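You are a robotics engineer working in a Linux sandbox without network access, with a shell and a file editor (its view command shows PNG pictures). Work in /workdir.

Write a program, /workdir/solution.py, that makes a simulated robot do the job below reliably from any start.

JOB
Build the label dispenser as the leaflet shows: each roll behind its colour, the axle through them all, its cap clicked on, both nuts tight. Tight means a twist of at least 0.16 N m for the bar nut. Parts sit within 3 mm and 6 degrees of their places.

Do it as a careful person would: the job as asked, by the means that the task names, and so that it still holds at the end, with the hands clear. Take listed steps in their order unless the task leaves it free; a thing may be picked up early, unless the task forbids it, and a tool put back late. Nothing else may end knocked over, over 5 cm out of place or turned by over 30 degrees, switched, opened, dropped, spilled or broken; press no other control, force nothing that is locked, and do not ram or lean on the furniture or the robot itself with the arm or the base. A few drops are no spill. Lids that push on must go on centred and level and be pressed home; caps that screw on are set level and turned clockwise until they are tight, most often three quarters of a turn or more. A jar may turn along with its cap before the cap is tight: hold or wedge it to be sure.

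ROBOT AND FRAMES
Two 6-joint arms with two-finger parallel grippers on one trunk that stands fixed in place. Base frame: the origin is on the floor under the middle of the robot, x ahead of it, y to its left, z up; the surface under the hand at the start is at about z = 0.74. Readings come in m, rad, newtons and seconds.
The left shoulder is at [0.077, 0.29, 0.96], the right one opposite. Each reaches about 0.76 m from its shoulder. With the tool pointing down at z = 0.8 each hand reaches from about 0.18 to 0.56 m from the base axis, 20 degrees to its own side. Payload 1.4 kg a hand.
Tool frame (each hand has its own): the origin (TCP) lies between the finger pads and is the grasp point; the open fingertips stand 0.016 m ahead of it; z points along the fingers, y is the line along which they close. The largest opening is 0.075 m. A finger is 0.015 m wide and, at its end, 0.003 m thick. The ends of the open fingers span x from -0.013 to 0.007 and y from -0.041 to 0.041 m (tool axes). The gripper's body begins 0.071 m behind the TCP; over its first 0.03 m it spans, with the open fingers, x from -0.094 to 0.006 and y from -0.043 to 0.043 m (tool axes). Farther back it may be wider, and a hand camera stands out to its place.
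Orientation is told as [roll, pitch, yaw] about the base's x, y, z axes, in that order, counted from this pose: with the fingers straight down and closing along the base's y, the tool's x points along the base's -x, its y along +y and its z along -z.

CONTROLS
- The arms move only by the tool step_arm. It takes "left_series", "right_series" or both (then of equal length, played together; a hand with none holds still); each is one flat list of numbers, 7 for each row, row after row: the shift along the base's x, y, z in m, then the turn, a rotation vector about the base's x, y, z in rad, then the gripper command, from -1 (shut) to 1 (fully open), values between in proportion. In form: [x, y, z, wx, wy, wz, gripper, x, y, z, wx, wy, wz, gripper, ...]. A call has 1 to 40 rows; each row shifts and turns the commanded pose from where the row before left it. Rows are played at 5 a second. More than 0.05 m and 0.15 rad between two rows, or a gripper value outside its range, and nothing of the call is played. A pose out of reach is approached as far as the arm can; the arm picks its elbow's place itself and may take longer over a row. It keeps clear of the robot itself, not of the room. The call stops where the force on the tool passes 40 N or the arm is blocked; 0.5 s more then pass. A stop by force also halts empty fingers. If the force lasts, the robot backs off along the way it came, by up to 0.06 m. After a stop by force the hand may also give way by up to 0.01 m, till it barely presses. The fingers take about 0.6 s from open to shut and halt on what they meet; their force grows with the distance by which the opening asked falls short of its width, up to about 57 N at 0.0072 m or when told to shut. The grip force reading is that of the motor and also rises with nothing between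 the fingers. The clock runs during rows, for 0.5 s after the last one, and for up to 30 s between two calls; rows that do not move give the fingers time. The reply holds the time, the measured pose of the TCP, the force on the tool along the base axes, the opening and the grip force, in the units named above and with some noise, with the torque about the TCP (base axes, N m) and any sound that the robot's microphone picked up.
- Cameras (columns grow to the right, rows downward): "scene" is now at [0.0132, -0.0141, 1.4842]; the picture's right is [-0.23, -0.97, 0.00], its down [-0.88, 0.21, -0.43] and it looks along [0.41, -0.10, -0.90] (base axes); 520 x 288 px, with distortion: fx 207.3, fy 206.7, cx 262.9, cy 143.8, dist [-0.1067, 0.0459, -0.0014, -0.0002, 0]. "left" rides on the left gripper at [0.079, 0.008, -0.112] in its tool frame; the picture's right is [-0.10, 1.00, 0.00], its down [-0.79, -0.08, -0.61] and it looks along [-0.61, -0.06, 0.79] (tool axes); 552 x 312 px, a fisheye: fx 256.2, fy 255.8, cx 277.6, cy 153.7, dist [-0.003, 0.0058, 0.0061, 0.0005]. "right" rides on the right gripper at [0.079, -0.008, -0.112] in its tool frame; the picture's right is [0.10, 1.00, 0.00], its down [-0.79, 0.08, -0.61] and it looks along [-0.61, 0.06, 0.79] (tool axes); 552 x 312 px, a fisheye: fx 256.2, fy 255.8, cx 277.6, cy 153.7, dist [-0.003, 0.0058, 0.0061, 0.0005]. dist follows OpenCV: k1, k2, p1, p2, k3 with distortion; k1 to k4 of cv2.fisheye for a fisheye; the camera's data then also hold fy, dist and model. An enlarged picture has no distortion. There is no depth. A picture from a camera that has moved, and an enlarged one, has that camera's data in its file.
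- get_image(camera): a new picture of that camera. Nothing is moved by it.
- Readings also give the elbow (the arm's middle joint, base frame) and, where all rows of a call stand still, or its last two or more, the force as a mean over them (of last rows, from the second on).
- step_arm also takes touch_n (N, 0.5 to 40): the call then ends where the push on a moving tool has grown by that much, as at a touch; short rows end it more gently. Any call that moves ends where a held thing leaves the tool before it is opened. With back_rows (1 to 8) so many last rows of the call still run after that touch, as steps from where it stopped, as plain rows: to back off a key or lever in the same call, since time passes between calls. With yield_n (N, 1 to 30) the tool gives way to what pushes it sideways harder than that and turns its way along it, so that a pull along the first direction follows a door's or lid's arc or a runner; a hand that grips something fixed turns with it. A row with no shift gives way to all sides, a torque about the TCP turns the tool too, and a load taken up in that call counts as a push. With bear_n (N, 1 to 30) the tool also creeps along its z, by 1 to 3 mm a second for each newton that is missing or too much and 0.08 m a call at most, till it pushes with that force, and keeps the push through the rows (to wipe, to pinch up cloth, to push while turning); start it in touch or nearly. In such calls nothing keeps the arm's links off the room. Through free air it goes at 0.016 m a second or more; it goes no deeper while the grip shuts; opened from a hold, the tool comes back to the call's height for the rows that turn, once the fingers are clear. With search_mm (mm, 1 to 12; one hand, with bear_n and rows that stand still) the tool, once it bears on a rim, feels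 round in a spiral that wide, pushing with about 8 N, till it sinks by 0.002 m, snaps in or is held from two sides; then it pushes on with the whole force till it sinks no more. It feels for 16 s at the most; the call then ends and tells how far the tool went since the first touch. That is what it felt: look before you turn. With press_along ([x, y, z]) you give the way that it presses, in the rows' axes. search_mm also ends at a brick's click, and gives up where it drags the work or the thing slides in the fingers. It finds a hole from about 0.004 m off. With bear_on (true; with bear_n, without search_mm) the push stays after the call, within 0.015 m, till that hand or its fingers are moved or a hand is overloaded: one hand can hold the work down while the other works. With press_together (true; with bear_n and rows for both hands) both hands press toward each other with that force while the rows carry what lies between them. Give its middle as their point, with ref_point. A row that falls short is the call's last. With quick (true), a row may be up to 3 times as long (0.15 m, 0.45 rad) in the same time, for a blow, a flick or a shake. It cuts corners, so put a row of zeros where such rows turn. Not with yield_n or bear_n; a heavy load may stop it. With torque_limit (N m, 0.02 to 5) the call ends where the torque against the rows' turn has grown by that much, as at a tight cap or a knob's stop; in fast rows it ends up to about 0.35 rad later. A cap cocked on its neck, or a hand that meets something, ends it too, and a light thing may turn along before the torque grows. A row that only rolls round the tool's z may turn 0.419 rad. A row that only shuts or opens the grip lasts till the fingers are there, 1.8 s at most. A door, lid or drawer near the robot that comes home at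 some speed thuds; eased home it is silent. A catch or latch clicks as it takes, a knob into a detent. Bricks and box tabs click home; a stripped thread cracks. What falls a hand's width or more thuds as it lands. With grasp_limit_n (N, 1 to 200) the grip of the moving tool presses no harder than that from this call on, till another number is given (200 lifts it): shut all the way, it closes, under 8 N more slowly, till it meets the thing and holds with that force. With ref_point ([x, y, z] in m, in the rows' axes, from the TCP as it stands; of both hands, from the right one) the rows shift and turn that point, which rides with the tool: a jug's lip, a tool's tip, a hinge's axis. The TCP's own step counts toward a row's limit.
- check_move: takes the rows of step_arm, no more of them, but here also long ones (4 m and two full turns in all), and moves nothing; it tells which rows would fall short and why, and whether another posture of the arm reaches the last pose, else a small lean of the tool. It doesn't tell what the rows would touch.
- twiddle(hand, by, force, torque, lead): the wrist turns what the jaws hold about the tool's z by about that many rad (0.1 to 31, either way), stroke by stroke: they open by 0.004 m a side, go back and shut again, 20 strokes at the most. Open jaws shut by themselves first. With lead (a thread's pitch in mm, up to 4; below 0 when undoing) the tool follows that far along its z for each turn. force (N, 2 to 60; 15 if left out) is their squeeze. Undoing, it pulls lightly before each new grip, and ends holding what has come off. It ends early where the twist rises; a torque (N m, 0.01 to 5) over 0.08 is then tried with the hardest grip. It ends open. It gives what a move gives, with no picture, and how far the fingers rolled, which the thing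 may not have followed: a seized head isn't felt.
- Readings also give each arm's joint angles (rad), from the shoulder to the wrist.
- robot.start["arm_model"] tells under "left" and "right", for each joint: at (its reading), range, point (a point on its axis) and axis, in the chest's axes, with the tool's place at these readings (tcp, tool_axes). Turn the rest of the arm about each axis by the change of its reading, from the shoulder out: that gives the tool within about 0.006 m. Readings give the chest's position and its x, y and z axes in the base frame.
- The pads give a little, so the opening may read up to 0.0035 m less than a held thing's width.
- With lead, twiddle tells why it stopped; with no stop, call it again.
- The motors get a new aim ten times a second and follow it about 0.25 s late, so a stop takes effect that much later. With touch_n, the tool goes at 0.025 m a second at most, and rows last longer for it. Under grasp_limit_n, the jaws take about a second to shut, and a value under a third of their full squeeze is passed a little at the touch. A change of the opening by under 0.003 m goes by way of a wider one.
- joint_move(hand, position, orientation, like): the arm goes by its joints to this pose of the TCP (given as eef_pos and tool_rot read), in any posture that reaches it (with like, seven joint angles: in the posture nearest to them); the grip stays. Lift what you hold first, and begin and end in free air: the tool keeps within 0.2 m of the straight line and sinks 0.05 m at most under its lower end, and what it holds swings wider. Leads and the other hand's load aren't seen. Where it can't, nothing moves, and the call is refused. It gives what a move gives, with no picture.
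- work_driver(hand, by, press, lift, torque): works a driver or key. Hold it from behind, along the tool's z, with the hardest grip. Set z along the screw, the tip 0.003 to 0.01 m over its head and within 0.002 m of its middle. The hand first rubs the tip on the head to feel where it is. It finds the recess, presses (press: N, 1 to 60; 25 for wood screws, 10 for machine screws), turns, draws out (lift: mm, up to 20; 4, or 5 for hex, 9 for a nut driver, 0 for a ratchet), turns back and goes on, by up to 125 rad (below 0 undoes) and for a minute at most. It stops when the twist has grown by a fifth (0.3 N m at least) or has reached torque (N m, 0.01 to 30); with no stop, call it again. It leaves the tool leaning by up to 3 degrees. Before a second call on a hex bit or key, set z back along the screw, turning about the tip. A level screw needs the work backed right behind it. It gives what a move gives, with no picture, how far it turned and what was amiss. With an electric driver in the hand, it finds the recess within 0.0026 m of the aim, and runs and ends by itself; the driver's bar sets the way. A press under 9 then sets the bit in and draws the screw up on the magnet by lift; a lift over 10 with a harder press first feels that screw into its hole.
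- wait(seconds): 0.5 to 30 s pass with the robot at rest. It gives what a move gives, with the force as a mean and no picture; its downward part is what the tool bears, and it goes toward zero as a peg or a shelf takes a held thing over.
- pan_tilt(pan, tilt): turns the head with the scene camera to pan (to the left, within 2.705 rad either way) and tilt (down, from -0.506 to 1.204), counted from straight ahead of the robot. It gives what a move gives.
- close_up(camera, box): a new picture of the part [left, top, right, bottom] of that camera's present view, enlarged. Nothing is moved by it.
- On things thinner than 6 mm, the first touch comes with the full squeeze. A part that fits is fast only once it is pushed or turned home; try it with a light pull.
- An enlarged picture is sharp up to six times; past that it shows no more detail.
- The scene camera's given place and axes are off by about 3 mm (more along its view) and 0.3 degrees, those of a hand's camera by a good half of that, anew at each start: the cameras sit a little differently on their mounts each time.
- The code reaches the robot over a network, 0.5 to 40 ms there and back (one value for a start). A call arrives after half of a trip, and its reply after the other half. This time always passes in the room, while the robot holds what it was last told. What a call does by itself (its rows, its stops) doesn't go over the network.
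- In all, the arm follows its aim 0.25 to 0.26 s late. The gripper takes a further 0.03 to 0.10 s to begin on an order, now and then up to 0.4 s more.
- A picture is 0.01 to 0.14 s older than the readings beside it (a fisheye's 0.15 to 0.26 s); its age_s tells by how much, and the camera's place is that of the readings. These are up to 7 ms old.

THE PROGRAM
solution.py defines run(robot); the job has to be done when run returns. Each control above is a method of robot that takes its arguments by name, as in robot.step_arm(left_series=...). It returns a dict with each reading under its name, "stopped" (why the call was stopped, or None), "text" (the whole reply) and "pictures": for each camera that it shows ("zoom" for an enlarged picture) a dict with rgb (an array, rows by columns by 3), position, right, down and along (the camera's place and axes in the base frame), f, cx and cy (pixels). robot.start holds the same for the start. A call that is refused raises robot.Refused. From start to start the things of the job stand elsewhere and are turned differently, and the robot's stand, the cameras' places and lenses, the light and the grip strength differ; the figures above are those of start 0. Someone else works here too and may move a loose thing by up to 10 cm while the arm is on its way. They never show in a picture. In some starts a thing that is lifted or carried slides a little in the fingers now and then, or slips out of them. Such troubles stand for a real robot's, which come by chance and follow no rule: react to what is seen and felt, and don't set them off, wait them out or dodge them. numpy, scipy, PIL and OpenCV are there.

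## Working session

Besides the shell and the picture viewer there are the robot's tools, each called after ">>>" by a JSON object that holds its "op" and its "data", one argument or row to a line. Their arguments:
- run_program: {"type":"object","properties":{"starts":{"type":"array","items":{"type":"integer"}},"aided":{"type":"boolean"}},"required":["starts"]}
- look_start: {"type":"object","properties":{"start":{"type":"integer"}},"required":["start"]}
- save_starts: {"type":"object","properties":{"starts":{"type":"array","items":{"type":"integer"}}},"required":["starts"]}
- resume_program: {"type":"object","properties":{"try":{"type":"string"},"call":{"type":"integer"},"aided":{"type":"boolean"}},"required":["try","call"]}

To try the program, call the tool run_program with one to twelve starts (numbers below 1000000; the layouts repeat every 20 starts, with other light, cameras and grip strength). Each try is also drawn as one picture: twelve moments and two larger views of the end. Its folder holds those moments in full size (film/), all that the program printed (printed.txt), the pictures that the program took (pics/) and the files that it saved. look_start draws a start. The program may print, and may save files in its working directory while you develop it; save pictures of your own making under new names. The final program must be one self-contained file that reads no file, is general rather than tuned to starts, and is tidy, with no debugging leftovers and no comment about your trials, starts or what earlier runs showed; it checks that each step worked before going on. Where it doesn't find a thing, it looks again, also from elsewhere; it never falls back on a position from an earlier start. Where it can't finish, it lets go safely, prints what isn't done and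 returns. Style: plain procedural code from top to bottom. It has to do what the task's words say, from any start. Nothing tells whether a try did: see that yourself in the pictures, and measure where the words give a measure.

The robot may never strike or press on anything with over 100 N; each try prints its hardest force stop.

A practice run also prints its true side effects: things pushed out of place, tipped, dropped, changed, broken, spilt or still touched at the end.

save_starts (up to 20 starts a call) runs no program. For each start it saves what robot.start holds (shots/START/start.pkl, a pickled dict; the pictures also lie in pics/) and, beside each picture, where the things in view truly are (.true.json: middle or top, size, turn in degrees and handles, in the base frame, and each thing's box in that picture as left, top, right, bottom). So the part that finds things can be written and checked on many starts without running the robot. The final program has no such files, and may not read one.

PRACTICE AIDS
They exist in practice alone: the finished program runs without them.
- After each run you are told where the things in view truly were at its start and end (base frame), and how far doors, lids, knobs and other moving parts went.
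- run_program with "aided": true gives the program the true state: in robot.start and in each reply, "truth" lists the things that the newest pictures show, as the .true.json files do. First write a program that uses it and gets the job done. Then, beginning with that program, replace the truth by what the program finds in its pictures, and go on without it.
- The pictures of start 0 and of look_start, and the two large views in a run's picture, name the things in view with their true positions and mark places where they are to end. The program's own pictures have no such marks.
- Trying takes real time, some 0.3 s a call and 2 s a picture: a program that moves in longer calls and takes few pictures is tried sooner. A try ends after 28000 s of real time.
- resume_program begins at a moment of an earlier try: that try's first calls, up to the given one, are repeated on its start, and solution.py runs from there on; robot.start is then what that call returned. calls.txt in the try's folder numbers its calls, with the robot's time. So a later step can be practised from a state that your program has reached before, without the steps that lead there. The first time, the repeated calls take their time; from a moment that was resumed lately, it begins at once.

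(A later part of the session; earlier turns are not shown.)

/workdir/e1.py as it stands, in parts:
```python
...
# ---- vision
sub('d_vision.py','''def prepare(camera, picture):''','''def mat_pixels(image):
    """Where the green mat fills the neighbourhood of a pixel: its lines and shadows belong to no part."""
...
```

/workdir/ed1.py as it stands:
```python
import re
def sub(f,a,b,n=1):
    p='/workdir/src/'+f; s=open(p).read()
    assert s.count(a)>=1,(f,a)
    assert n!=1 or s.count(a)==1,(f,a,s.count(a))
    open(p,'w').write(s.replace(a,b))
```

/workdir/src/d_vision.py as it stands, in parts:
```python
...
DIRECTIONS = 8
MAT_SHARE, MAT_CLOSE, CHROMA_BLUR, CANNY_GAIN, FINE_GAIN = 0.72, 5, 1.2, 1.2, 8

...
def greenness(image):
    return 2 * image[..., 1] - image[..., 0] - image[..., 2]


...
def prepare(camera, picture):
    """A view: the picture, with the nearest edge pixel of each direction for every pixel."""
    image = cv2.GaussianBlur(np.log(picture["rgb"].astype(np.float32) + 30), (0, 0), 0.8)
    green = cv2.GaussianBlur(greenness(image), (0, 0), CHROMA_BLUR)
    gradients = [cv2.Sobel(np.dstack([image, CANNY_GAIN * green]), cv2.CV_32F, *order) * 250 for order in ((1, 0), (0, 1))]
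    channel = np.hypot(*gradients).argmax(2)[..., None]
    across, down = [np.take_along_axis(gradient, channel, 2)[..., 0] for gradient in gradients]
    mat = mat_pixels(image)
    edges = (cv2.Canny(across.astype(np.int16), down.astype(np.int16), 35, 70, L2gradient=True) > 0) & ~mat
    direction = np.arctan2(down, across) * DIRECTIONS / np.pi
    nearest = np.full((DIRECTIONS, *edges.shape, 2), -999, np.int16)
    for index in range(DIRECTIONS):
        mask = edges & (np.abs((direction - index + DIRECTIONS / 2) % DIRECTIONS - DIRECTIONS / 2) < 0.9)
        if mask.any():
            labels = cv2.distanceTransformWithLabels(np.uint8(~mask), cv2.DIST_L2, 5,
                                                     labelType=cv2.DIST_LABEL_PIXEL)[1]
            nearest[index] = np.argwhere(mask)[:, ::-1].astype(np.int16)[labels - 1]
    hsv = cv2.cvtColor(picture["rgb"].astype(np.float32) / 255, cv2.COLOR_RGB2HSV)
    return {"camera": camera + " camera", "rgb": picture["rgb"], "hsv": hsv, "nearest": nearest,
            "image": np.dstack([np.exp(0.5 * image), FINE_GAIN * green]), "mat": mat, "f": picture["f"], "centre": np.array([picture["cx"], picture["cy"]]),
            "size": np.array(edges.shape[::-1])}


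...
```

```bash
cd /workdir && python - <<'EOF'
from ed1 import sub
sub('d_vision.py','''    green = cv2.GaussianBlur(greenness(image), (0, 0), CHROMA_BLUR)
''','''    green = cv2.GaussianBlur(np.dstack([greenness(image), BLUE * (image[..., 2] - image[..., 0])]), (0, 0), CHROMA_BLUR)
''')
sub('d_vision.py','MAT_SHARE, MAT_CLOSE, CHROMA_BLUR, CANNY_GAIN, FINE_GAIN = 0.72, 5, 1.2, 1.2, 8','MAT_SHARE, MAT_CLOSE, CHROMA_BLUR, CANNY_GAIN, FINE_GAIN, BLUE = 0.72, 3, 0.8, 1.0, 6, 1')
EOF
(OMP_NUM_THREADS=1 python t32.py "pass" > tmp/o1.txt & OMP_NUM_THREADS=1 python t32.py "BLUE=1.6;FINE_GAIN=5" > tmp/o2.txt; wait; cat tmp/o1.txt tmp/o2.txt); grep -h "fit.* base .* 0\.[3456]" runs/023_start*/log.txt | cut -c1-100; grep "fit.* roll .* 0\.4" runs/023_start*/log.txt | cut -c1-120
```

```text
== pass
axle    old 0.62 new 0.79 low [0.57 0.66 0.67 0.73]  false mean 0.43 [0.62 0.64 0.7 ]
bar     old 0.83 new 0.85 low [0.57 0.71 0.73 0.76]  false mean 0.50 [0.61 0.63 0.65]
base    old 0.87 new 0.87 low [0.45 0.7  0.76 0.78]  [0 0 0]
cap     old 0.59 new 0.70 low [0.59 0.6  0.61 0.62]  false mean 0.24 [0.43 0.43 0.45]
finger  old 0.81 new 0.83 low [0.78 0.8  0.82 0.82]  [0 0 0]
nut     old 0.70 new 0.72 low [0.53 0.58 0.61 0.63]  false mean 0.22 [0.33 0.33 0.43]
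plate   old 0.69 new 0.74 low [0.61 0.63 0.66 0.67]  false mean 0.37 [0.56 0.57 0.7 ]
roll    old 0.73 new 0.79 low [0.46 0.61 0.65 0.67]  false mean 0.36 [0.9  0.93 0.93]
== BLUE=1.6;FINE_GAIN=5
axle    old 0.62 new 0.80 low [0.55 0.67 0.7  0.7 ]  false mean 0.43 [0.62 0.63 0.72]
bar     old 0.83 new 0.85 low [0.6  0.71 0.73 0.76]  false mean 0.51 [0.62 0.63 0.66]
base    old 0.87 new 0.87 low [0.45 0.7  0.75 0.78]  [0 0 0]
cap     old 0.59 new 0.69 low [0.58 0.59 0.59 0.6 ]  false mean 0.24 [0.41 0.42 0.45]
finger  old 0.81 new 0.83 low [0.78 0.8  0.82 0.83]  [0 0 0]
nut     old 0.70 new 0.72 low [0.54 0.58 0.6  0.65]  false mean 0.21 [0.32 0.32 0.44]
plate   old 0.69 new 0.74 low [0.63 0.63 0.66 0.67]  false mean 0.38 [0.56 0.57 0.7 ]
roll    old 0.73 new 0.79 low [0.47 0.61 0.63 0.64]  false mean 0.34 [0.57 0.92 0.92]
   fit1 base ['s'] ok 1 482 0.643 moved [-2.7 -1.1  5.2 -0.  -0.  -0.2]
   fit5 base ['s'] FAIL 0.757 481 0.668 moved [ 0. -0.  0.  0.  0.  0.]
   fit6 base ['s'] FAIL 0.699 482 0.643 moved [ 0. -0.  0.  0.  0.  0.]
   fit9 base ['s'] FAIL 0.674 484 0.749 moved [ 0. -0.  0.  0.  0.  0.]
   fit142 base ['r'] ok 0.974 387 1.13 moved [-1.9  4.5 -0.8  0.4  0.1  0.2]
   fit149 base ['l'] ok 0.911 382 1.16 moved [-0.3  3.2 -4.2  0.4  0.3  0.2]
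   fit150 base ['r'] ok 0.996 267 0.502 moved [-0.1  0.2  0.5  0.   0.  -0. ]
   fit154 base ['r'] ok 0.983 231 0.367 moved [ 0.2  0.   0.1 -0.  -0.  -0. ]
   fit156 base ['r'] ok 0.974 234 1.39 moved [-0.5  0.5  0.2 -0.   0.   0.1]
   fit158 base ['r'] ok 0.946 166 1.08 moved [ 0.6 -0.5 -0.4 -0.1 -0.  -0.1]
   fit160 base ['r'] ok 0.987 306 1.45 moved [-1.3  1.2  0.3  0.1  0.1  0.1]
   fit167 base ['r'] ok 0.949 411 1.84 moved [-1.2  2.   0.9 -0.2  0.1  0.3]
   fit168 base ['l'] ok 1 120 0.724 moved [ 0.6 -1.1  1.6 -0.2 -0.2 -0. ]
   fit178 base ['l'] ok 0.98 294 1.31 moved [ 2.5  0.3  1.2 -0.2 -0.2  0.2]
   fit184 base ['l'] ok 0.968 253 0.84 moved [ 0.6 -0.4  0.8 -0.1 -0.1 -0.1]
   fit186 base ['l'] ok 0.986 216 0.554 moved [-0.9 -0.5  0.  -0.   0.  -0.1]
   fit188 base ['l'] ok 0.969 260 0.676 moved [ 0.7 -0.5  0.5 -0.1 -0.1 -0. ]
   fit190 base ['l'] ok 0.995 218 0.589 moved [-0.   0.1  0.2 -0.   0.   0.1]
   fit192 base ['l'] ok 0.991 220 1.48 moved [ 0.5  0.5 -0.2  0.  -0.   0.1]
   fit194 base ['l'] ok 0.995 219 0.993 moved [ 0.4  0.5 -0.5  0.   0.   0.1]
   fit196 base ['l'] ok 0.969 258 1.02 moved [ 1.5  0.6  0.2 -0.  -0.1  0.1]
   fit200 base ['l'] ok 0.991 215 0.677 moved [ 0.5 -0.7  0.7 -0.1 -0.1 -0. ]
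   fit202 base ['l'] ok 0.973 259 0.575 moved [ 0.2 -0.5  0.8 -0.1 -0.1 -0.1]
   fit204 base ['l'] ok 0.995 220 0.572 moved [-0.4 -0.2 -0.3 -0.   0.   0. ]
   fit206 base ['l'] ok 0.991 221 0.494 moved [-0.3 -0.  -0.   0.  -0.  -0. ]
   fit208 base ['l'] ok 0.974 265 0.564 moved [ 0.2 -0.5  0.1 -0.1 -0.  -0.1]
   fit210 base ['l'] ok 0.991 216 0.856 moved [-0.4 -0.1  0.5 -0.   0.   0. ]
   fit212 base ['l'] ok 0.995 219 1.21 moved [ 0.9  0.5 -0.1  0.  -0.   0.1]
   fit214 base ['l'] ok 0.969 262 0.639 moved [ 0.4 -0.1 -0.1 -0.  -0.  -0. ]
   fit218 base ['l'] ok 0.991 218 0.491 moved [ 0.3  0.1 -0.1  0.  -0.   0. ]
   fit220 base ['l'] ok 0.969 261 0.79 moved [ 0.9  0.5 -0.   0.  -0.   0. ]
   fit222 base ['l'] ok 0.991 220 0.3 moved [ 0.4  0.   0.3 -0.  -0.   0.1]
   fit226 base ['l'] ok 0.973 264 0.819 moved [ 0.6 -0.1  0.5 -0.  -0.1 -0.1]
   fit228 base ['l'] ok 0.991 215 0.432 moved [ 0.5  0.3 -0.1 -0.   0.   0.1]
   fit230 base ['l'] ok 0.991 221 1.38 moved [ 0.8  0.6 -0.   0.  -0.   0.2]
   fit236 base ['l'] ok 0.991 214 0.679 moved [-0.9 -0.7  0.  -0.   0.1 -0.1]
   fit240 base ['l'] ok 0.847 157 0.739 moved [-1.3  0.6 -0.7  0.2  0.2 -0.1]
   fit242 base ['l'] ok 0.991 217 0.27 moved [ 0.5 -0.1  0.2 -0.  -0.   0.1]
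   fit244 base ['l'] ok 0.991 218 1.21 moved [ 1.2  0.5  0.2 -0.  -0.   0.2]
   fit257 base ['r'] ok 0.931 389 1.22 moved [ 0.5  0.2  0.4  0.1  0.1 -0.3]
   fit258 base ['l'] ok 0.996 270 0.313 moved [-0.2  0.6 -0.3  0.1  0.   0. ]
   fit262 base ['l'] ok 0.995 196 0.947 moved [ 0.6  1.  -0.1  0.   0.1  0.2]
   fit264 base ['l'] ok 0.99 196 0.351 moved [ 0.   0.1 -0.1 -0.   0.   0. ]
   fit266 base ['l'] ok 0.985 196 0.46 moved [-0.1  0.3 -0.5  0.   0.  -0. ]
   fit279 base ['l'] ok 0.951 385 0.706 moved [ 0.3 -0.   0.2 -0.  -0.  -0.1]
   fit284 base ['r'] ok 0.99 99 1.12 moved [-1.   0.6 -0.8  0.   0.2  0.1]
   fit290 base ['r'] ok 0.979 97 1.35 moved [ 0.5 -0.7 -0.2 -0.   0.  -0.2]
   fit294 base ['r'] ok 0.963 296 1.02 moved [-0.3  0.5  0.4  0.1  0.1 -0. ]
   fit296 base ['r'] ok 0.966 295 0.553 moved [ 0.2 -0.2 -0.2 -0.   0.  -0. ]
   fit302 base ['r'] ok 0.963 299 0.606 moved [-0.4  0.7 -0.   0.   0.1  0.1]
   fit308 base ['r'] ok 0.963 298 0.337 moved [-0.1  0.4  0.1  0.1  0.   0. ]
   fit314 base ['r'] ok 0.957 305 0.524 moved [ 0.   0.   0.   0.   0.  -0.1]
   fit320 base ['r'] ok 0.967 300 0.644 moved [ 0.1 -0.2 -0.2 -0.   0.  -0.1]
   fit322 base ['r'] ok 0.962 293 0.478 moved [ 0.2  0.1  0.  -0.  -0.  -0. ]
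   fit324 base ['r'] ok 1 200 1.26 moved [ 0.5 -1.5 -0.3 -0.1 -0.  -0.2]
   fit326 base ['r'] ok 0.952 290 1 moved [-0.1  0.3  0.3  0.1 -0.   0.2]
   fit328 base ['r'] ok 0.951 307 1.07 moved [-0.2  0.5 -0.1  0.   0.   0. ]
   fit330 base ['r'] ok 1 199 0.68 moved [ 0.2 -0.7 -0.2 -0.1 -0.  -0. ]
   fit334 base ['r'] ok 1 200 0.643 moved [-0.4 -0.6 -0.3 -0.   0.   0. ]
   fit340 base ['r'] ok 0.964 302 0.385 moved [-0.1  0.4  0.   0.   0.   0. ]
   fit342 base ['r'] ok 0.963 301 0.578 moved [ 0.  -0.  -0.2 -0.   0.  -0. ]
   fit348 base ['r'] ok 0.954 307 0.534 moved [ 0.   0.  -0.2 -0.   0.  -0. ]
   fit350 base ['r'] ok 0.868 136 0.912 moved [ 1.1  0.3  0.1  0.1 -0.1 -0.1]
   fit352 base ['r'] ok 0.967 300 0.368 moved [-0.5  0.3 -0.2  0.   0.1  0.1]
   fit354 base ['r'] ok 0.96 300 1.68 moved [-0.8  1.4  0.2  0.1  0.   0.3]
   fit356 base ['r'] ok 0.951 304 1 moved [-0.2  0.3  0.1  0.   0.   0. ]
   fit358 base ['r'] ok 0.957 282 0.328 moved [ 0.1  0.2  0.  -0.  -0.   0. ]
   fit360 base ['r'] ok 0.967 300 0.574 moved [-0.   0.   0.2  0.1  0.  -0. ]
   fit362 base ['r'] ok 0.964 302 1.6 moved [-0.8  1.  -0.1 -0.   0.   0.3]
   fit364 base ['r'] ok 0.963 299 0.346 moved [-0.   0.1  0.  -0.  -0.   0. ]
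   fit366 base ['r'] ok 0.958 285 0.614 moved [ 0.1 -0.1 -0.4 -0.   0.  -0. ]
   fit368 base ['r'] ok 0.96 303 0.676 moved [-0.2 -0.2  0.1  0.1  0.  -0.1]
   fit370 base ['r'] ok 0.954 281 0.674 moved [-0.2  0.7 -0.1  0.   0.   0.1]
   fit379 base ['l'] ok 0.943 386 0.604 moved [ 0.6  0.3 -0.2  0.1 -0.1 -0.1]
   fit386 base ['r'] ok 0.982 166 0.598 moved [ 0.5 -0.4  0.1  0.  -0.  -0.1]
   fit388 base ['r'] ok 0.979 194 1.44 moved [ 0.5 -0.4 -0.7 -0.   0.  -0.1]
   fit390 base ['r'] ok 0.989 183 0.643 moved [ 0.6  0.8  0.5  0.1 -0.1  0.1]
   fit397 base ['r'] ok 0.956 315 2.05 moved [-0.4  3.6  1.9  0.3 -0.   0.2]
   fit398 base ['l'] ok 1 195 0.539 moved [-1.1 -0.5  0.3 -0.   0.  -0.1]
   fit402 base ['l'] ok 0.993 149 0.378 moved [-0.4 -0.2  0.   0.  -0.  -0.1]
   fit404 base ['l'] ok 0.935 154 0.361 moved [-0.3 -0.  -0.   0.   0.  -0. ]
   fit406 base ['l'] ok 0.983 178 0.648 moved [-0.2 -0.1 -0.6  0.   0.  -0. ]
   fit408 base ['l'] ok 0.975 200 0.507 moved [ 0.1 -0.7  0.7 -0.1 -0.1 -0. ]
   fit415 base ['l'] ok 0.961 284 0.881 moved [ 0.4 -1.   0.6 -0.  -0.   0. ]
   fit416 base ['r'] ok 0.938 192 0.66 moved [ 0.5 -0.5  0.1 -0.1 -0.1  0.1]
   fit418 base ['r'] ok 0.97 169 0.642 moved [-0.   0.  -0.  -0.1 -0.1  0.1]
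   fit422 base ['r'] ok 0.944 178 1.16 moved [ 0.4 -0.5  0.2 -0.  -0.  -0.1]
   fit424 base ['r'] ok 0.989 190 1.36 moved [ 0.4 -0.5 -0.7 -0.1  0.  -0.1]
   fit426 base ['r'] ok 0.989 187 0.324 moved [ 0.3  0.2  0.2 -0.  -0.1  0. ]
   fit439 base ['r'] ok 0.964 247 1.98 moved [-1.3  4.   1.8  0.4  0.   0.3]
   fit440 base ['l'] ok 0.985 66 0.776 moved [-0.5  1.3 -0.5  0.3  0.  -0.1]
   fit444 base ['l'] ok 0.93 158 1.25 moved [-0.2  0.5 -1.2  0.2 -0.1 -0. ]
   fit446 base ['l'] ok 0.938 144 1.66 moved [ 0.3 -0.4  1.5 -0.1 -0.  -0. ]
   fit448 base ['l'] ok 0.944 161 0.734 moved [-0.2 -0.3  0.4 -0.   0.  -0. ]
   fit450 base ['l'] ok 0.921 140 1.33 moved [ 0.7  0.4  0.3 -0.   0.   0.1]
   fit452 base ['l'] ok 0.877 195 0.867 moved [ 0.3  0.5 -0.7  0.   0.1  0.1]
   fit463 base ['l'] ok 0.923 155 0.576 moved [-0.2  0.5 -0.7  0.2 -0.  -0.1]
   fit465 base ['l'] ok 0.866 149 0.634 moved [ 0.  -0.4 -0.   0.  -0.1 -0.1]
   fit467 base ['l'] ok 0.922 141 0.358 moved [-0.1 -0.2  0.  -0.  -0.  -0. ]
   fit469 base ['l'] ok 0.899 189 0.845 moved [ 0.5  0.6 -0.7  0.1  0.   0.1]
   fit471 base ['l'] ok 0.915 188 1.52 moved [ 0.3 -0.6  1.9 -0.1 -0.1 -0. ]
   fit478 base ['l'] ok 0.853 150 0.421 moved [ 0.6  0.1  0.   0.  -0.1  0.1]
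   fit482 base ['l'] ok 0.885 131 0.841 moved [ 0.5 -0.9  0.8 -0.1 -0.1 -0.1]
   fit484 base ['l'] ok 0.912 171 0.565 moved [-0.1 -0.3 -0.3 -0.   0.  -0. ]
   fit493 base ['l'] ok 0.845 155 0.526 moved [-0.3  0.2 -0.6  0.   0.1  0. ]
   fit497 base ['l'] ok 0.935 92 0.617 moved [ 0.4 -0.2 -0.1 -0.  -0.   0.1]
   fit506 base ['l'] ok 1 194 0.717 moved [-0.4 -0.8  0.6 -0.  -0.1 -0.2]
   fit507 base ['r'] ok 0.925 80 0.907 moved [ 0.6  0.3  1.2  0.1 -0.1 -0.1]
   fit511 base ['r'] ok 0.966 87 0.542 moved [ 0.2 -0.2  0.3 -0.  -0.  -0. ]
   fit515 base ['r'] ok 0.978 92 0.486 moved [-0.1  0.2  0.3  0.   0.   0. ]
   fit519 base ['r'] ok 0.966 87 1.69 moved [-0.1  0.5  0.6  0.  -0.   0.1]
   fit521 base ['r'] ok 1 39 0.324 moved [-0.1 -0.3 -0.2 -0.   0.  -0. ]
   fit526 base ['r'] ok 0.977 131 0.682 moved [-0.   0.5  0.6  0.1 -0.   0. ]
   fit531 base ['r'] ok 0.918 85 0.622 moved [ 0.7  0.1 -0.1  0.  -0.1 -0.1]
   fit533 base ['r'] ok 0.937 79 0.332 moved [ 0.2 -0.1  0.2 -0.  -0.  -0. ]
   fit535 base ['r'] ok 0.986 73 1.59 moved [ 0.4 -0.4 -0.3 -0.  -0.  -0. ]
   fit539 base ['r'] ok 1 58 0.71 moved [-0.3  0.3  0.1 -0.   0.   0.1]
   fit541 base ['r'] ok 1 25 0.412 moved [-0.2 -0.  -0.1 -0.   0.   0.1]
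   fit548 base ['r'] ok 1 72 0.231 moved [ 0.4 -0.1  0.2 -0.  -0.  -0. ]
   fit550 base ['r'] ok 1 87 0.472 moved [ 0.3  0.1 -0.   0.  -0.  -0.1]
   fit554 base ['r'] ok 1 88 0.453 moved [-0.1  0.2  0.2  0.   0.   0. ]
   fit556 base ['r'] ok 0.987 78 0.597 moved [ 0.1 -0.   0.3 -0.  -0.  -0. ]
   fit558 base ['r'] ok 0.963 27 0.609 moved [-0.5  0.3 -0.1 -0.   0.   0.1]
   fit560 base ['r'] ok 1 116 0.632 moved [ 0.1  1.   0.4  0.1 -0.   0.1]
   fit565 base ['r'] ok 1 84 0.473 moved [ 0.6  0.6  0.5  0.1 -0.1  0. ]
   fit567 base ['r'] ok 0.98 102 1.16 moved [ 0.5 -0.6 -0.6 -0.1  0.  -0.1]
   fit569 base ['r'] ok 0.991 111 0.514 moved [ 0.3 -0.1  0.1 -0.   0.  -0. ]
   fit575 base ['r'] ok 0.992 120 1.47 moved [-0.2  0.4  0.4  0.   0.   0. ]
   fit579 base ['r'] ok 1 157 0.597 moved [ 0.2  0.8  0.4  0.1 -0.1  0.1]
   fit605 base ['l'] ok 1 175 0.321 moved [ 0.2 -0.2  0.3 -0.  -0.  -0. ]
   fit606 base ['r'] ok 1 58 0.474 moved [ 0.3  0.4 -0.4  0.  -0.   0. ]
   fit608 base ['r'] ok 1 58 0.514 moved [ 0.2 -0.1 -0.3 -0.  -0.  -0. ]
   fit610 base ['r'] ok 1 58 0.341 moved [ 0.1  0.2  0.2  0.  -0.   0. ]
   fit612 base ['r'] ok 1 56 0.434 moved [-0.2 -0.   0.2 -0.   0.   0. ]
   fit616 base ['r'] ok 1 56 1.45 moved [-0.7  0.7  0.4  0.   0.1  0.1]
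   fit628 base ['l'] ok 0.99 195 0.69 moved [-0.2 -0.6  0.   0.  -0.  -0.1]
   fit644 base ['r'] ok 1 73 0.362 moved [-0.4 -0.3 -0.6 -0.1  0.1  0. ]
   fit648 base ['r'] ok 1 90 0.669 moved [ 0.1  0.3  0.   0.  -0.  -0. ]
   fit650 base ['r'] ok 0.978 92 2.12 moved [-0.8  1.7  0.4  0.1 -0.   0.2]
   fit652 base ['r'] ok 1 88 0.391 moved [-0.1  0.2 -0.  -0.  -0.   0. ]
   fit654 base ['r'] ok 1 95 0.599 moved [-0.3  0.4 -0.1 -0.   0.   0. ]
   fit656 base ['r'] ok 0.985 65 1.36 moved [-0.2  1.   0.3  0.1  0.   0.1]
   fit663 base ['r'] ok 1 133 0.645 moved [ 0.   0.9  0.2  0.1 -0.   0.1]
   fit670 base ['l'] ok 0.887 133 0.648 moved [ 0.6  1.5 -0.3  0.2  0.   0. ]
   fit696 base ['r'] ok 0.982 56 1.71 moved [ 0.7  1.6  0.6  0.2 -0.1 -0.1]
   fit700 base ['r'] ok 1 58 1.14 moved [-0.2  1.3  0.4  0.1 -0.   0.1]
   fit6 base ['s'] ok 0.996 453 4.67 moved [-2.3 33.   6.6  0.6 -0.1  0.5]
   fit10 base ['s'] FAIL 0.642 452 0.691 moved [0. 0. 0. 0. 0. 0.]
   fit11 base ['s'] ok 1 451 0.418 moved [-0.3 -0.9  2.  -0.  -0.1 -0. ]
   fit129 base ['r'] ok 0.975 396 0.683 moved [-1.2 -1.  -1.3  0.1  0.1  0.2]
   fit130 base ['r'] ok 0.991 435 0.587 moved [ 0.  -0.5 -0.  -0.   0.2  0.1]
   fit138 base ['l'] ok 0.901 354 0.604 moved [-0.7  0.3 -0.3  0.   0.2 -0.1]
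   fit139 base ['r'] ok 0.952 208 1.08 moved [ 1.2  1.6  0.5  0.2 -0.  -0.1]
   fit141 base ['r'] ok 0.95 181 0.698 moved [ 0.9 -0.4  0.   0.  -0.1 -0.1]
   fit143 base ['r'] ok 0.968 190 0.96 moved [ 0.5 -0.5 -0.2 -0.  -0.  -0.1]
   fit149 base ['r'] ok 0.93 172 0.517 moved [ 0.2  0.2 -0.2  0.   0.  -0. ]
   fit151 base ['r'] ok 0.981 265 0.516 moved [ 0.6 -0.4  0.4  0.  -0.  -0.1]
   fit162 base ['r'] ok 0.952 394 1.98 moved [-3.  -0.4 -5.8 -0.5  0.5  0.1]
   fit163 base ['l'] ok 1 128 0.678 moved [ 0.   0.1  0.3  0.  -0.2 -0.1]
   fit165 base ['l'] ok 1 113 0.299 moved [ 0.2  0.4 -0.2  0.   0.   0.1]
   fit167 base ['l'] ok 1 110 0.473 moved [-0.2 -0.3  0.2 -0.  -0.  -0. ]
   fit173 base ['l'] ok 0.991 219 2.03 moved [ 0.5  0.6  2.1 -0.1 -0.1  0.2]
   fit177 base ['l'] ok 0.952 294 0.992 moved [ 0.9 -0.9  0.3 -0.2 -0.1  0. ]
   fit179 base ['l'] ok 0.995 221 0.62 moved [-0.4  0.6 -0.1  0.1  0.   0. ]
   fit183 base ['l'] ok 0.957 299 0.679 moved [ 0.2 -1.3  0.7 -0.2 -0.1 -0.1]
   fit185 base ['l'] ok 0.991 217 0.678 moved [-1.   0.6 -0.6  0.1  0.1 -0. ]
   fit191 base ['l'] ok 0.995 218 0.373 moved [ 0.1  0.  -0.2 -0.   0.   0. ]
   fit193 base ['l'] ok 0.995 216 0.955 moved [ 0.1  0.4 -0.   0.  -0.   0. ]
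   fit195 base ['l'] ok 0.949 292 0.998 moved [ 0.3 -1.7  0.7 -0.2 -0.1 -0.1]
   fit197 base ['l'] ok 0.995 219 0.551 moved [ 0.4  1.  -0.3  0.1  0.   0.1]
   fit199 base ['l'] ok 0.996 223 0.548 moved [-0.1  0.6 -0.2  0.   0.   0.1]
   fit205 base ['l'] ok 0.995 222 1.06 moved [0.8 1.2 0.1 0.  0.1 0.3]
   fit207 base ['l'] ok 0.995 216 0.516 moved [-0.5  0.3 -0.5  0.1  0.  -0. ]
   fit211 base ['l'] ok 0.991 222 0.995 moved [ 0.4  1.6 -0.6  0.1  0.1  0.2]
   fit213 base ['l'] ok 0.963 301 1.08 moved [-0.  -1.8  0.5 -0.1 -0.1 -0.2]
   fit215 base ['l'] ok 0.995 221 0.536 moved [-1.   0.  -0.2  0.1  0.1 -0.1]
   fit217 base ['l'] ok 0.995 215 0.572 moved [-0.5 -0.3 -0.1  0.   0.  -0.1]
   fit219 base ['l'] ok 0.954 303 0.621 moved [ 0.3 -1.1  0.9 -0.2 -0.1 -0. ]
   fit221 base ['l'] ok 0.991 224 0.695 moved [ 0.3  1.3 -0.6  0.1  0.   0.1]
   fit223 base ['l'] ok 0.991 219 0.83 moved [-0.   0.3 -0.5  0.   0.   0. ]
< truncated lines 199-574 >
... 0.4  0.2 -0.  -0.1 -0. ]
   fit479 base ['r'] ok 0.902 61 1.05 moved [-0.5  0.6  0.  -0.  -0.   0.1]
   fit483 base ['r'] ok 1 42 0.839 moved [ 0.4 -0.2 -0.5 -0.  -0.  -0. ]
   fit485 base ['r'] ok 0.938 128 1.08 moved [-0.4  0.6  1.   0.  -0.   0.2]
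   fit490 base ['l'] ok 0.946 167 1.06 moved [ 0.2  0.4  0.7 -0.   0.   0. ]
   fit491 base ['r'] ok 0.955 88 0.938 moved [ 1.8 -1.1  0.3 -0.  -0.1 -0.2]
   fit493 base ['r'] ok 0.973 75 0.563 moved [ 0.7 -0.   0.4  0.  -0.1 -0.1]
   fit495 base ['r'] ok 1 73 1.4 moved [ 0.3  0.4 -0.6  0.  -0.   0. ]
   fit497 base ['r'] ok 1 71 1.84 moved [-1.1  0.3  0.2 -0.1  0.1  0.1]
   fit499 base ['r'] ok 1 71 1.1 moved [-0.5  0.9  0.4  0.  -0.   0.1]
   fit501 base ['r'] ok 1 37 0.412 moved [ 0.2 -0.4 -0.1 -0.1 -0.   0. ]
   fit513 base ['r'] ok 0.966 87 0.837 moved [ 1.1  0.   0.4  0.1 -0.1 -0.1]
   fit517 base ['r'] ok 0.951 61 0.365 moved [ 0.2 -0.4 -0.1 -0.1 -0.  -0. ]
   fit519 base ['r'] ok 0.933 60 1.38 moved [-0.9  0.6 -0.3 -0.   0.1  0.1]
   fit523 base ['r'] ok 0.929 42 0.582 moved [-0.3 -0.2 -0.7 -0.1  0.1 -0. ]
   fit530 base ['r'] ok 0.963 82 0.399 moved [ 0.2  0.5  0.1  0.1 -0.  -0. ]
   fit532 base ['r'] ok 0.978 90 0.945 moved [ 0.3 -1.2 -0.2 -0.1  0.1 -0.1]
   fit534 base ['r'] ok 0.961 102 1.26 moved [-0.2  1.   0.3  0.1 -0.   0.1]
   fit536 base ['r'] ok 1 103 0.647 moved [0.1 0.1 0.2 0.  0.  0. ]
   fit544 base ['r'] ok 0.99 100 0.724 moved [ 0.2  0.2  0.3  0.  -0.   0. ]
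   fit546 base ['r'] ok 1 89 1.03 moved [ 0.3 -0.4 -0.8 -0.   0.1 -0.1]
   fit553 base ['r'] ok 0.955 22 0.591 moved [-0.5  1.2  0.5  0.1 -0.   0.1]
   fit559 base ['r'] ok 1 23 0.82 moved [-1.2  1.2  0.3  0.1  0.   0.2]
   fit561 base ['r'] ok 1 23 1.16 moved [-0.5  0.7  0.4  0.1  0.   0.1]
   fit563 base ['r'] ok 0.912 34 0.382 moved [ 0.  -0.4 -0.4 -0.   0.  -0. ]
   fit565 base ['r'] ok 1 79 0.692 moved [ 0.4  0.3  1.   0.  -0.1  0. ]
   fit574 base ['r'] ok 0.982 164 0.596 moved [ 0.4 -0.5 -0.2 -0.1 -0.  -0. ]
   fit575 base ['l'] ok 0.95 100 1.09 moved [ 0.4 -1.4 -0.2 -0.1 -0.1 -0.2]
   fit579 base ['l'] ok 0.982 112 0.678 moved [ 0.4 -0.5  0.5 -0.1 -0.  -0. ]
   fit585 base ['l'] ok 1 88 0.833 moved [-0.   0.3 -0.7  0.   0.1  0. ]
   fit594 base ['r'] ok 1 85 0.501 moved [ 0.6  0.1  0.1 -0.  -0.1 -0.1]
   fit598 base ['r'] ok 1 87 1.26 moved [ 0.4  0.9  1.   0.1 -0.2  0.1]
   fit602 base ['r'] ok 1 89 1.11 moved [-0.7  0.5  0.1 -0.   0.   0.1]
   fit606 base ['r'] ok 0.982 55 1.46 moved [-0.5  0.2  0.3  0.   0.   0. ]
   fit608 base ['r'] ok 1 54 1.82 moved [-0.6  1.   0.3  0.  -0.   0.1]
   fit610 base ['r'] ok 1 52 0.311 moved [-0.  -0.3 -0.3 -0.   0.  -0. ]
   fit612 base ['r'] ok 0.95 119 1.01 moved [-0.4  0.5  0.9  0.  -0.1  0.2]
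   fit644 base ['l'] ok 0.866 127 0.657 moved [-0.3 -0.  -0.1 -0.1  0.   0.1]
   fit649 base ['l'] ok 0.945 55 0.62 moved [ 0.1  0.1  0.1 -0.  -0.  -0. ]
   fit658 base ['r'] ok 1 51 0.328 moved [-0.1  0.2  0.3  0.   0.  -0. ]
   fit662 base ['r'] ok 1 64 0.711 moved [-0.3  0.4 -0.3  0.   0.1 -0. ]
   fit666 base ['r'] ok 0.986 73 0.798 moved [-0.5  0.6 -0.4 -0.   0.1  0. ]
   fit687 base ['r'] ok 1 69 0.551 moved [-0.8  0.5 -0.4 -0.   0.   0.1]
   fit691 base ['r'] ok 0.917 84 0.871 moved [-0.2  0.6 -0.   0.   0.  -0. ]
   fit722 base ['r'] ok 0.988 81 0.637 moved [-0.4 -0.5 -0.4 -0.1  0.1 -0. ]
   fit740 base ['r'] ok 0.974 78 0.487 moved [-0.6 -0.1 -0.6 -0.1  0.1  0. ]
   fit759 base ['r'] ok 0.987 79 0.58 moved [-0.4  0.2 -0.5 -0.   0.1  0. ]
   fit807 base ['l'] ok 0.935 62 1 moved [-2.  -0.  -2.4  0.2  0.3 -0.1]
   fit809 base ['l'] ok 0.987 78 0.632 moved [ 0.4  0.5 -0.3  0.  -0.   0. ]
   fit817 base ['l'] ok 0.952 84 0.976 moved [-0.5 -0.6  0.5 -0.1  0.  -0.1]
   fit821 base ['l'] ok 0.988 85 1.18 moved [0.2 0.6 0.  0.  0.1 0.1]
   fit825 base ['l'] ok 0.976 83 0.777 moved [ 0.3 -0.4  0.6 -0.  -0.1 -0.1]
   fit829 base ['l'] ok 0.969 65 0.902 moved [ 0.2 -1.   0.4 -0.1 -0.2 -0.2]
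   fit831 base ['l'] ok 0.97 67 0.383 moved [-0.  0.  0. -0. -0. -0.]
   fit833 base ['l'] ok 0.969 64 0.542 moved [-0.   0.1  0.  -0.   0.   0. ]
runs/023_start20/log.txt:   fit23 roll 1 ['s'] ok 0.911 101 0.416 moved [-1.1  0.4  1.   0.   0.   0. ]
runs/023_start20/log.txt:   fit29 roll 2 ['s'] FAIL 0.49 102 0.883 moved [-0.  0. -0. -0.  0.  0.]
runs/023_start20/log.txt:   fit31 roll 2 ['s'] ok 0.539 102 0.454 moved [ 0.6  0.1 -0.2  0.2 -0.  -0.2]
runs/023_start20/log.txt:   fit33 roll 2 ['s'] FAIL 0.48 98 2.64 moved [-0.  0. -0. -0.  0.  0.]
runs/023_start20/log.txt:   fit39 roll 4 ['s'] ok 0.882 102 0.429 moved [ 0.1 -0.4  0.6  0.1  0.   0.2]
runs/023_start20/log.txt:   fit40 roll 4 ['s'] ok 0.883 103 0.233 moved [-0.1  0.   0.4  0.   0.   0.1]
runs/023_start20/log.txt:   fit503 roll 4 ['r'] ok 0.956 136 0.459 moved [-0.2 -0.2  0.   0.1  0.  -0.3]
runs/023_start20/log.txt:   fit505 roll 4 ['r'] ok 0.765 132 0.323 moved [ 0.4 -0.2  0.1  0.  -0.  -0. ]
runs/023_start20/log.txt:   fit514 roll 4 ['r'] ok 0.824 119 0.401 moved [ 0. -0.  0.  0. -0.  0.]
runs/023_start20/log.txt:   fit520 roll 4 ['r'] ok 0.792 72 0.496 moved [ 0. -0.  0.  0.  0. -0.]
runs/023_start20/log.txt:   fit522 roll 4 ['r'] FAIL 0.478 46 0.435 moved [-0.  0.  0. -0. -0. -0.]
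runs/023_start20/log.txt:   fit523 roll 4 ['r', 'l'] ok 0.488 86 0.847 moved [ 0.   0.1  0.  -0.1 -0.  -0. ]
runs/023_start20/log.txt:   fit524 roll 4 ['r', 'l'] ok 0.648 105 1.23 moved [-0.   0.4  2.2 -4.9  0.  -0. ]
runs/023_start20/log.txt:   fit536 roll 2 ['r'] ok 0.91 122 0.433 moved [ 0. -0.  0.  0.  0. -0.]
runs/023_start20/log.txt:   fit547 roll 3 ['r'] ok 0.842 133 0.456 moved [-0.1 -0.   0.1  0.1  0.  -0.2]
runs/023_start20/log.txt:   fit551 roll 3 ['r'] ok 0.917 120 0.46 moved [-0.  -0.1  0.   0.1  0.   0. ]
runs/023_start20/log.txt:   fit559 roll 3 ['r'] ok 0.74 50 0.497 moved [ 0. -0.  0.  0.  0. -0.]
runs/023_start20/log.txt:   fit568 roll 6 ['r'] ok 0.817 120 0.491 moved [-0. -0.  0.  0.  0.  0.]
runs/023_start20/log.txt:   fit572 roll 6 ['r'] ok 0.816 76 0.432 moved [-0. -0.  0.  0.  0.  0.]
runs/023_start20/log.txt:   fit578 roll 6 ['r'] ok 0.731 52 0.491 moved [ 0. -0.  0.  0.  0. -0.]
runs/023_start20/log.txt:   fit582 roll 1 ['r'] ok 0.926 135 0.902 moved [ 0.4  0.2 -0.3 -0.2 -0.   0.1]
runs/023_start20/log.txt:   fit585 roll 1 ['r', 'l'] ok 0.91 200 1.49 moved [-0.1 -0.4  0.4 -0.1 -0.  -0.2]
runs/023_start20/log.txt:   fit603 roll 1 ['r'] ok 0.905 137 0.984 moved [ 0.1  0.4 -0.7  0.2  0.   0. ]
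runs/023_start20/log.txt:   fit604 roll 1 ['r'] ok 0.91 134 0.362 moved [-0.   0.4 -0.1  0.   0.  -0. ]
runs/023_start20/log.txt:   fit621 roll 1 ['r', 'l'] ok 0.775 102 1.2 moved [ 0.  -0.9  0.4 -0.1  0.  -0. ]
runs/023_start20/log.txt:   fit622 roll 1 ['r', 'l'] ok 0.768 99 1.17 moved [ 0.  -0.7  0.4 -0.   0.  -0. ]
runs/023_start20/log.txt:   fit626 roll 5 ['r'] ok 0.934 136 0.637 moved [ 0.3  0.4 -0.4 -0.1  0.   0.1]
runs/023_start20/log.txt:   fit627 roll 5 ['r'] ok 0.91 133 0.407 moved [-0.1  0.4 -0.2 -0.   0.   0.1]
runs/023_start20/log.txt:   fit641 roll 5 ['r'] ok 0.941 136 1.22 moved [-0.4  0.9  0.4  0.4  0.1  0.2]
runs/023_start20/log.txt:   fit659 roll 5 ['r'] FAIL 0.64 50 0.455 moved [ 0.  0.  0. -0. -0.  0.]
runs/023_start20/log.txt:   fit664 roll 5 ['r'] ok 0.918 73 0.431 moved [-0.1 -0.   0.6 -0.5  0.  -0.2]
runs/023_start26/log.txt:   fit23 roll 1 ['s'] ok 0.895 95 0.467 moved [ 0.6 -0.2  1.4  0.  -0.   0.1]
runs/023_start26/log.txt:   fit25 roll 2 ['s'] ok 0.978 93 0.36 moved [ 0.4 -0.7  0.6  0.1 -0.   0.1]
runs/023_start26/log.txt:   fit26 roll 2 ['s'] ok 0.605 76 0.481 moved [-0.3  0.2 -0.1  0.3  0.  -0. ]
runs/023_start26/log.txt:   fit27 roll 2 ['s'] ok 0.5 90 0.474 moved [ 0.1  0.3  1.1 -0.2 -0.   0. ]
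runs/023_start26/log.txt:   fit30 roll 2 ['s'] FAIL 0.495 103 0.228 moved [ 0. -0.  0.  0. -0. -0.]
runs/023_start26/log.txt:   fit32 roll 2 ['s'] FAIL 0.484 64 0.892 moved [ 0. -0. -0.  0. -0. -0.]
runs/023_start26/log.txt:   fit41 roll 5 ['s'] ok 0.912 91 0.491 moved [ 0.5 -0.1  1.2  0.  -0.   0. ]
runs/023_start26/log.txt:   fit509 roll 4 ['r'] ok 0.828 116 0.487 moved [ 0. -0.  0.  0. -0.  0.]
runs/023_start26/log.txt:   fit516 roll 4 ['r', 'l'] ok 0.462 78 0.53 moved [ 0.  -0.1  0.2  0.4  0.  -0. ]
runs/023_start26/log.txt:   fit535 roll 2 ['r'] ok 0.861 72 0.422 moved [ 0. -0.  0.  0.  0.  0.]
runs/023_start26/log.txt:   fit541 roll 2 ['r'] ok 0.92 75 0.894 moved [-0.9 -0.9  0.4  0.3 -0.   0.1]
runs/023_start26/log.txt:   fit545 roll 3 ['r'] ok 0.879 132 1.16 moved [ 0.4 -0.8 -0.2 -0.  -0.  -0.1]
runs/023_start26/log.txt:   fit562 roll 3 ['r'] ok 0.903 72 0.618 moved [-0.6 -0.4  0.3  0.1 -0.   0.4]
runs/023_start26/log.txt:   fit565 roll 6 ['r'] ok 0.832 131 0.736 moved [ 0.1  0.4 -0.7 -0.   0.   0.1]
runs/023_start26/log.txt:   fit582 roll 6 ['r'] ok 0.792 48 0.494 moved [ 0. -0.  0.  0.  0. -0.]
runs/023_start26/log.txt:   fit608 roll 1 ['r'] ok 0.902 132 1.82 moved [ 0.4 -2.1  0.1 -0.1 -0.  -0.2]
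runs/023_start26/log.txt:   fit614 roll 1 ['r'] ok 0.914 116 0.406 moved [-0.  -0.1  0.   0.  -0.   0. ]
runs/023_start26/log.txt:   fit627 roll 5 ['r'] ok 0.85 133 1.23 moved [ 0.4  1.  -1.1  0.1  0.1  0.1]
runs/023_start26/log.txt:   fit632 roll 5 ['r'] ok 0.942 121 0.403 moved [-0.  0. -0.  0. -0. -0.]
runs/023_start26/log.txt:   fit648 roll 5 ['r'] ok 0.925 134 0.466 moved [ 0.2 -0.4 -0.2 -0.  -0.   0.1]
runs/023_start26/log.txt:   fit664 roll 5 ['r'] ok 0.781 32 0.481 moved [ 0. -0.  0.  0. -0.  0.]
runs/023_start26/log.txt:   fit666 roll 5 ['r'] ok 0.875 72 0.887 moved [-0.3  1.   0.8  0.4 -0.   0.2]
runs/023_start28/log.txt:   fit24 roll 1 ['s'] ok 0.879 99 0.218 moved [ 0.4 -0.3  0.6  0.  -0.   0. ]
runs/023_start28/log.txt:   fit26 roll 2 ['s'] FAIL 0.473 55 1.17 moved [ 0.  0.  0. -0. -0.  0.]
runs/023_start28/log.txt:   fit27 roll 2 ['s'] ok 0.533 75 0.398 moved [-0.1 -0.9  0.4 -0.  -0.  -0.2]
runs/023_start28/log.txt:   fit30 roll 2 ['s'] ok 0.577 52 0.629 moved [ 0.3  0.4  0.3  0.4 -0.  -0.1]
runs/023_start28/log.txt:   fit31 roll 2 ['s'] FAIL 0.439 82 1.26 moved [ 0. -0.  0. -0. -0.  0.]
runs/023_start28/log.txt:   fit32 roll 2 ['s'] FAIL 0.42 88 0.805 moved [ 0. -0.  0. -0. -0.  0.]
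runs/023_start28/log.txt:   fit34 roll 2 ['s'] FAIL 0.408 98 0.441 moved [ 0. -0.  0. -0. -0.  0.]
runs/023_start28/log.txt:   fit40 roll 5 ['s'] ok 0.872 94 0.374 moved [ 0.7  0.4  0.3  0.1 -0.   0.1]
runs/023_start28/log.txt:   fit525 roll 4 ['r'] ok 0.889 135 0.7 moved [-0.4  0.4  0.4  0.2  0.  -0. ]
runs/023_start28/log.txt:   fit533 roll 4 ['r'] ok 0.842 120 0.427 moved [ 0. -0.  0. -0. -0. -0.]
runs/023_start28/log.txt:   fit537 roll 4 ['r'] ok 0.847 72 0.436 moved [-0. -0.  0.  0. -0. -0.]
runs/023_start28/log.txt:   fit545 roll 4 ['r', 'l'] ok 0.486 111 1.03 moved [ 0.   0.2  1.9  5.2  0.2 -0. ]
runs/023_start28/log.txt:   fit546 roll 4 ['r', 'l'] ok 0.476 105 0.562 moved [ 0.  -0.1  2.   5.2  0.2 -0. ]
runs/023_start28/log.txt:   fit549 roll 2 ['r'] ok 0.911 135 1.02 moved [ 0.4 -1.2  0.7  0.  -0.1  0.3]
runs/023_start28/log.txt:   fit570 roll 2 ['r'] ok 0.971 69 1.6 moved [ 0.2 -0.5  0.4  2.5  0.   0.2]
runs/023_start28/log.txt:   fit576 roll 3 ['r', 'l'] ok 0.895 237 1.75 moved [-0.   0.4  0.5  0.4  0.   0.4]
runs/023_start28/log.txt:   fit586 roll 3 ['r'] ok 0.882 68 0.474 moved [-0.2  0.3  0.5 -0.6 -0.  -0.2]
runs/023_start28/log.txt:   fit587 roll 3 ['r'] ok 0.914 81 2.52 moved [-0.3 -1.3  1.   0.9  0.   0.4]
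runs/023_start28/log.txt:   fit591 roll 3 ['r', 'l'] ok 0.937 238 0.901 moved [-0.   0.4  0.6 -0.  -0.   0.6]
runs/023_start28/log.txt:   fit612 roll 6 ['r'] ok 0.917 133 1.01 moved [ 0.5  1.2 -0.1 -0.  -0.   0.4]
runs/023_start28/log.txt:   fit629 roll 1 ['r'] ok 0.924 132 0.48 moved [ 0.1 -0.2  0.5 -0.  -0.  -0. ]
runs/023_start28/log.txt:   fit678 roll 1 ['r', 'l'] ok 0.895 239 0.489 moved [ 0.  0. -0. -0. -0. -0.]
runs/023_start28/log.txt:   fit723 roll 1 ['r'] ok 0.928 69 0.408 moved [-0.  0. -0. -0. -0.  0.]
runs/023_start28/log.txt:   fit727 roll 1 ['r'] ok 0.875 32 0.484 moved [ 0. -0.  0.  0.  0.  0.]
runs/023_start28/log.txt:   fit737 roll 5 ['r'] ok 0.941 118 0.453 moved [ 0.  0.  0. -0. -0. -0.]
runs/023_start28/log.txt:   fit745 roll 5 ['r'] ok 0.653 49 0.467 moved [-0.  0.  0. -0. -0. -0.]
runs/023_start28/log.txt:   fit747 roll 5 ['r'] ok 0.907 75 0.69 moved [ 0.2  0.2  1.3 -0.5 -0.   0.4]
runs/023_start35/log.txt:   fit26 roll 2 ['s'] FAIL 0.441 93 2.78 moved [-0. -0. -0. -0.  0. -0.]
runs/023_start35/log.txt:   fit27 roll 2 ['s'] FAIL 0.435 92 1.76 moved [-0. -0. -0. -0.  0. -0.]
runs/023_start35/log.txt:   fit28 roll 2 ['s'] FAIL 0.427 96 2.62 moved [-0.  0. -0. -0.  0. -0.]
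runs/023_start35/log.txt:   fit32 roll 3 ['s'] ok 0.98 100 0.16 moved [-0.1 -0.   0.4  0.   0.   0. ]
runs/023_start35/log.txt:   fit33 roll 4 ['s'] ok 0.86 100 0.417 moved [ 0.2 -0.6  0.3  0.2  0.   0.1]
runs/023_start35/log.txt:   fit37 roll 6 ['s'] ok 0.926 95 0.206 moved [-0.2  0.1  0.4  0.   0.   0.1]
runs/023_start35/log.txt:   fit466 roll 4 ['r'] ok 0.754 134 0.413 moved [-0.   0.5 -0.1  0.2 -0.   0. ]
runs/023_start35/log.txt:   fit480 roll 4 ['r'] ok 0.691 68 0.455 moved [-0. -0.  0.  0.  0.  0.]
runs/023_start35/log.txt:   fit484 roll 4 ['r'] ok 0.653 49 0.423 moved [-0. -0.  0.  0.  0. -0.]
runs/023_start35/log.txt:   fit486 roll 4 ['r'] ok 0.921 76 0.627 moved [-0.7 -0.4  0.5  0.2 -0.   0.4]
runs/023_start35/log.txt:   fit492 roll 2 ['r', 'l'] ok 0.877 227 1.32 moved [-0.1  0.7  0.4 -0.2 -0.  -0. ]
runs/023_start35/log.txt:   fit496 roll 2 ['r'] ok 0.891 119 0.449 moved [-0. -0.  0.  0. -0. -0.]
runs/023_start35/log.txt:   fit507 roll 3 ['r'] ok 0.913 138 0.947 moved [-0.1  1.3  0.2  0.4 -0.   0.3]
runs/023_start35/log.txt:   fit514 roll 3 ['r'] ok 0.826 121 0.469 moved [-0.  -0.1  0.   0.   0.   0. ]
runs/023_start35/log.txt:   fit516 roll 3 ['r'] ok 0.869 122 0.413 moved [-0. -0.  0.  0.  0.  0.]
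runs/023_start35/log.txt:   fit527 roll 6 ['r'] ok 0.906 139 1.03 moved [-0.7  0.1 -1.2  0.4  0.2  0.2]
runs/023_start35/log.txt:   fit533 roll 6 ['r'] ok 0.891 119 0.409 moved [ 0.  -0.1  0.   0.  -0.  -0. ]
runs/023_start35/log.txt:   fit550 roll 1 ['r'] ok 0.934 136 1.08 moved [-0.8 -1.3 -0.  -0.2  0.1  0.4]
runs/023_start35/log.txt:   fit552 roll 1 ['r'] ok 0.888 134 0.472 moved [-0.5 -0.1  0.1  0.1  0.  -0.1]
runs/023_start35/log.txt:   fit556 roll 1 ['r'] ok 0.847 118 0.422 moved [-0.  -0.   0.   0.   0.  -0.1]
runs/023_start35/log.txt:   fit566 roll 1 ['r'] ok 0.985 131 0.463 moved [-0.6  0.1 -0.1 -0.1  0.  -0.2]
runs/023_start35/log.txt:   fit568 roll 1 ['l'] ok 0.927 124 2.48 moved [ 0.4  1.2 -1.  -0.3  0.4 -0.8]
runs/023_start35/log.txt:   fit571 roll 1 ['l'] ok 0.939 132 1.46 moved [-0.6 -1.2 -0.4 -0.2  0.   0.4]
runs/023_start35/log.txt:   fit584 roll 1 ['l'] ok 0.92 75 0.41 moved [-0.  0.  0. -0.  0. -0.]
runs/023_start35/log.txt:   fit588 roll 1 ['l'] ok 0.861 72 0.416 moved [-0.2  0.1  0.6 -0.4 -0.  -0.2]
runs/023_start35/log.txt:   fit607 roll 5 ['r'] ok 0.855 69 0.484 moved [-0. -0.  0.  0.  0. -0.]
```

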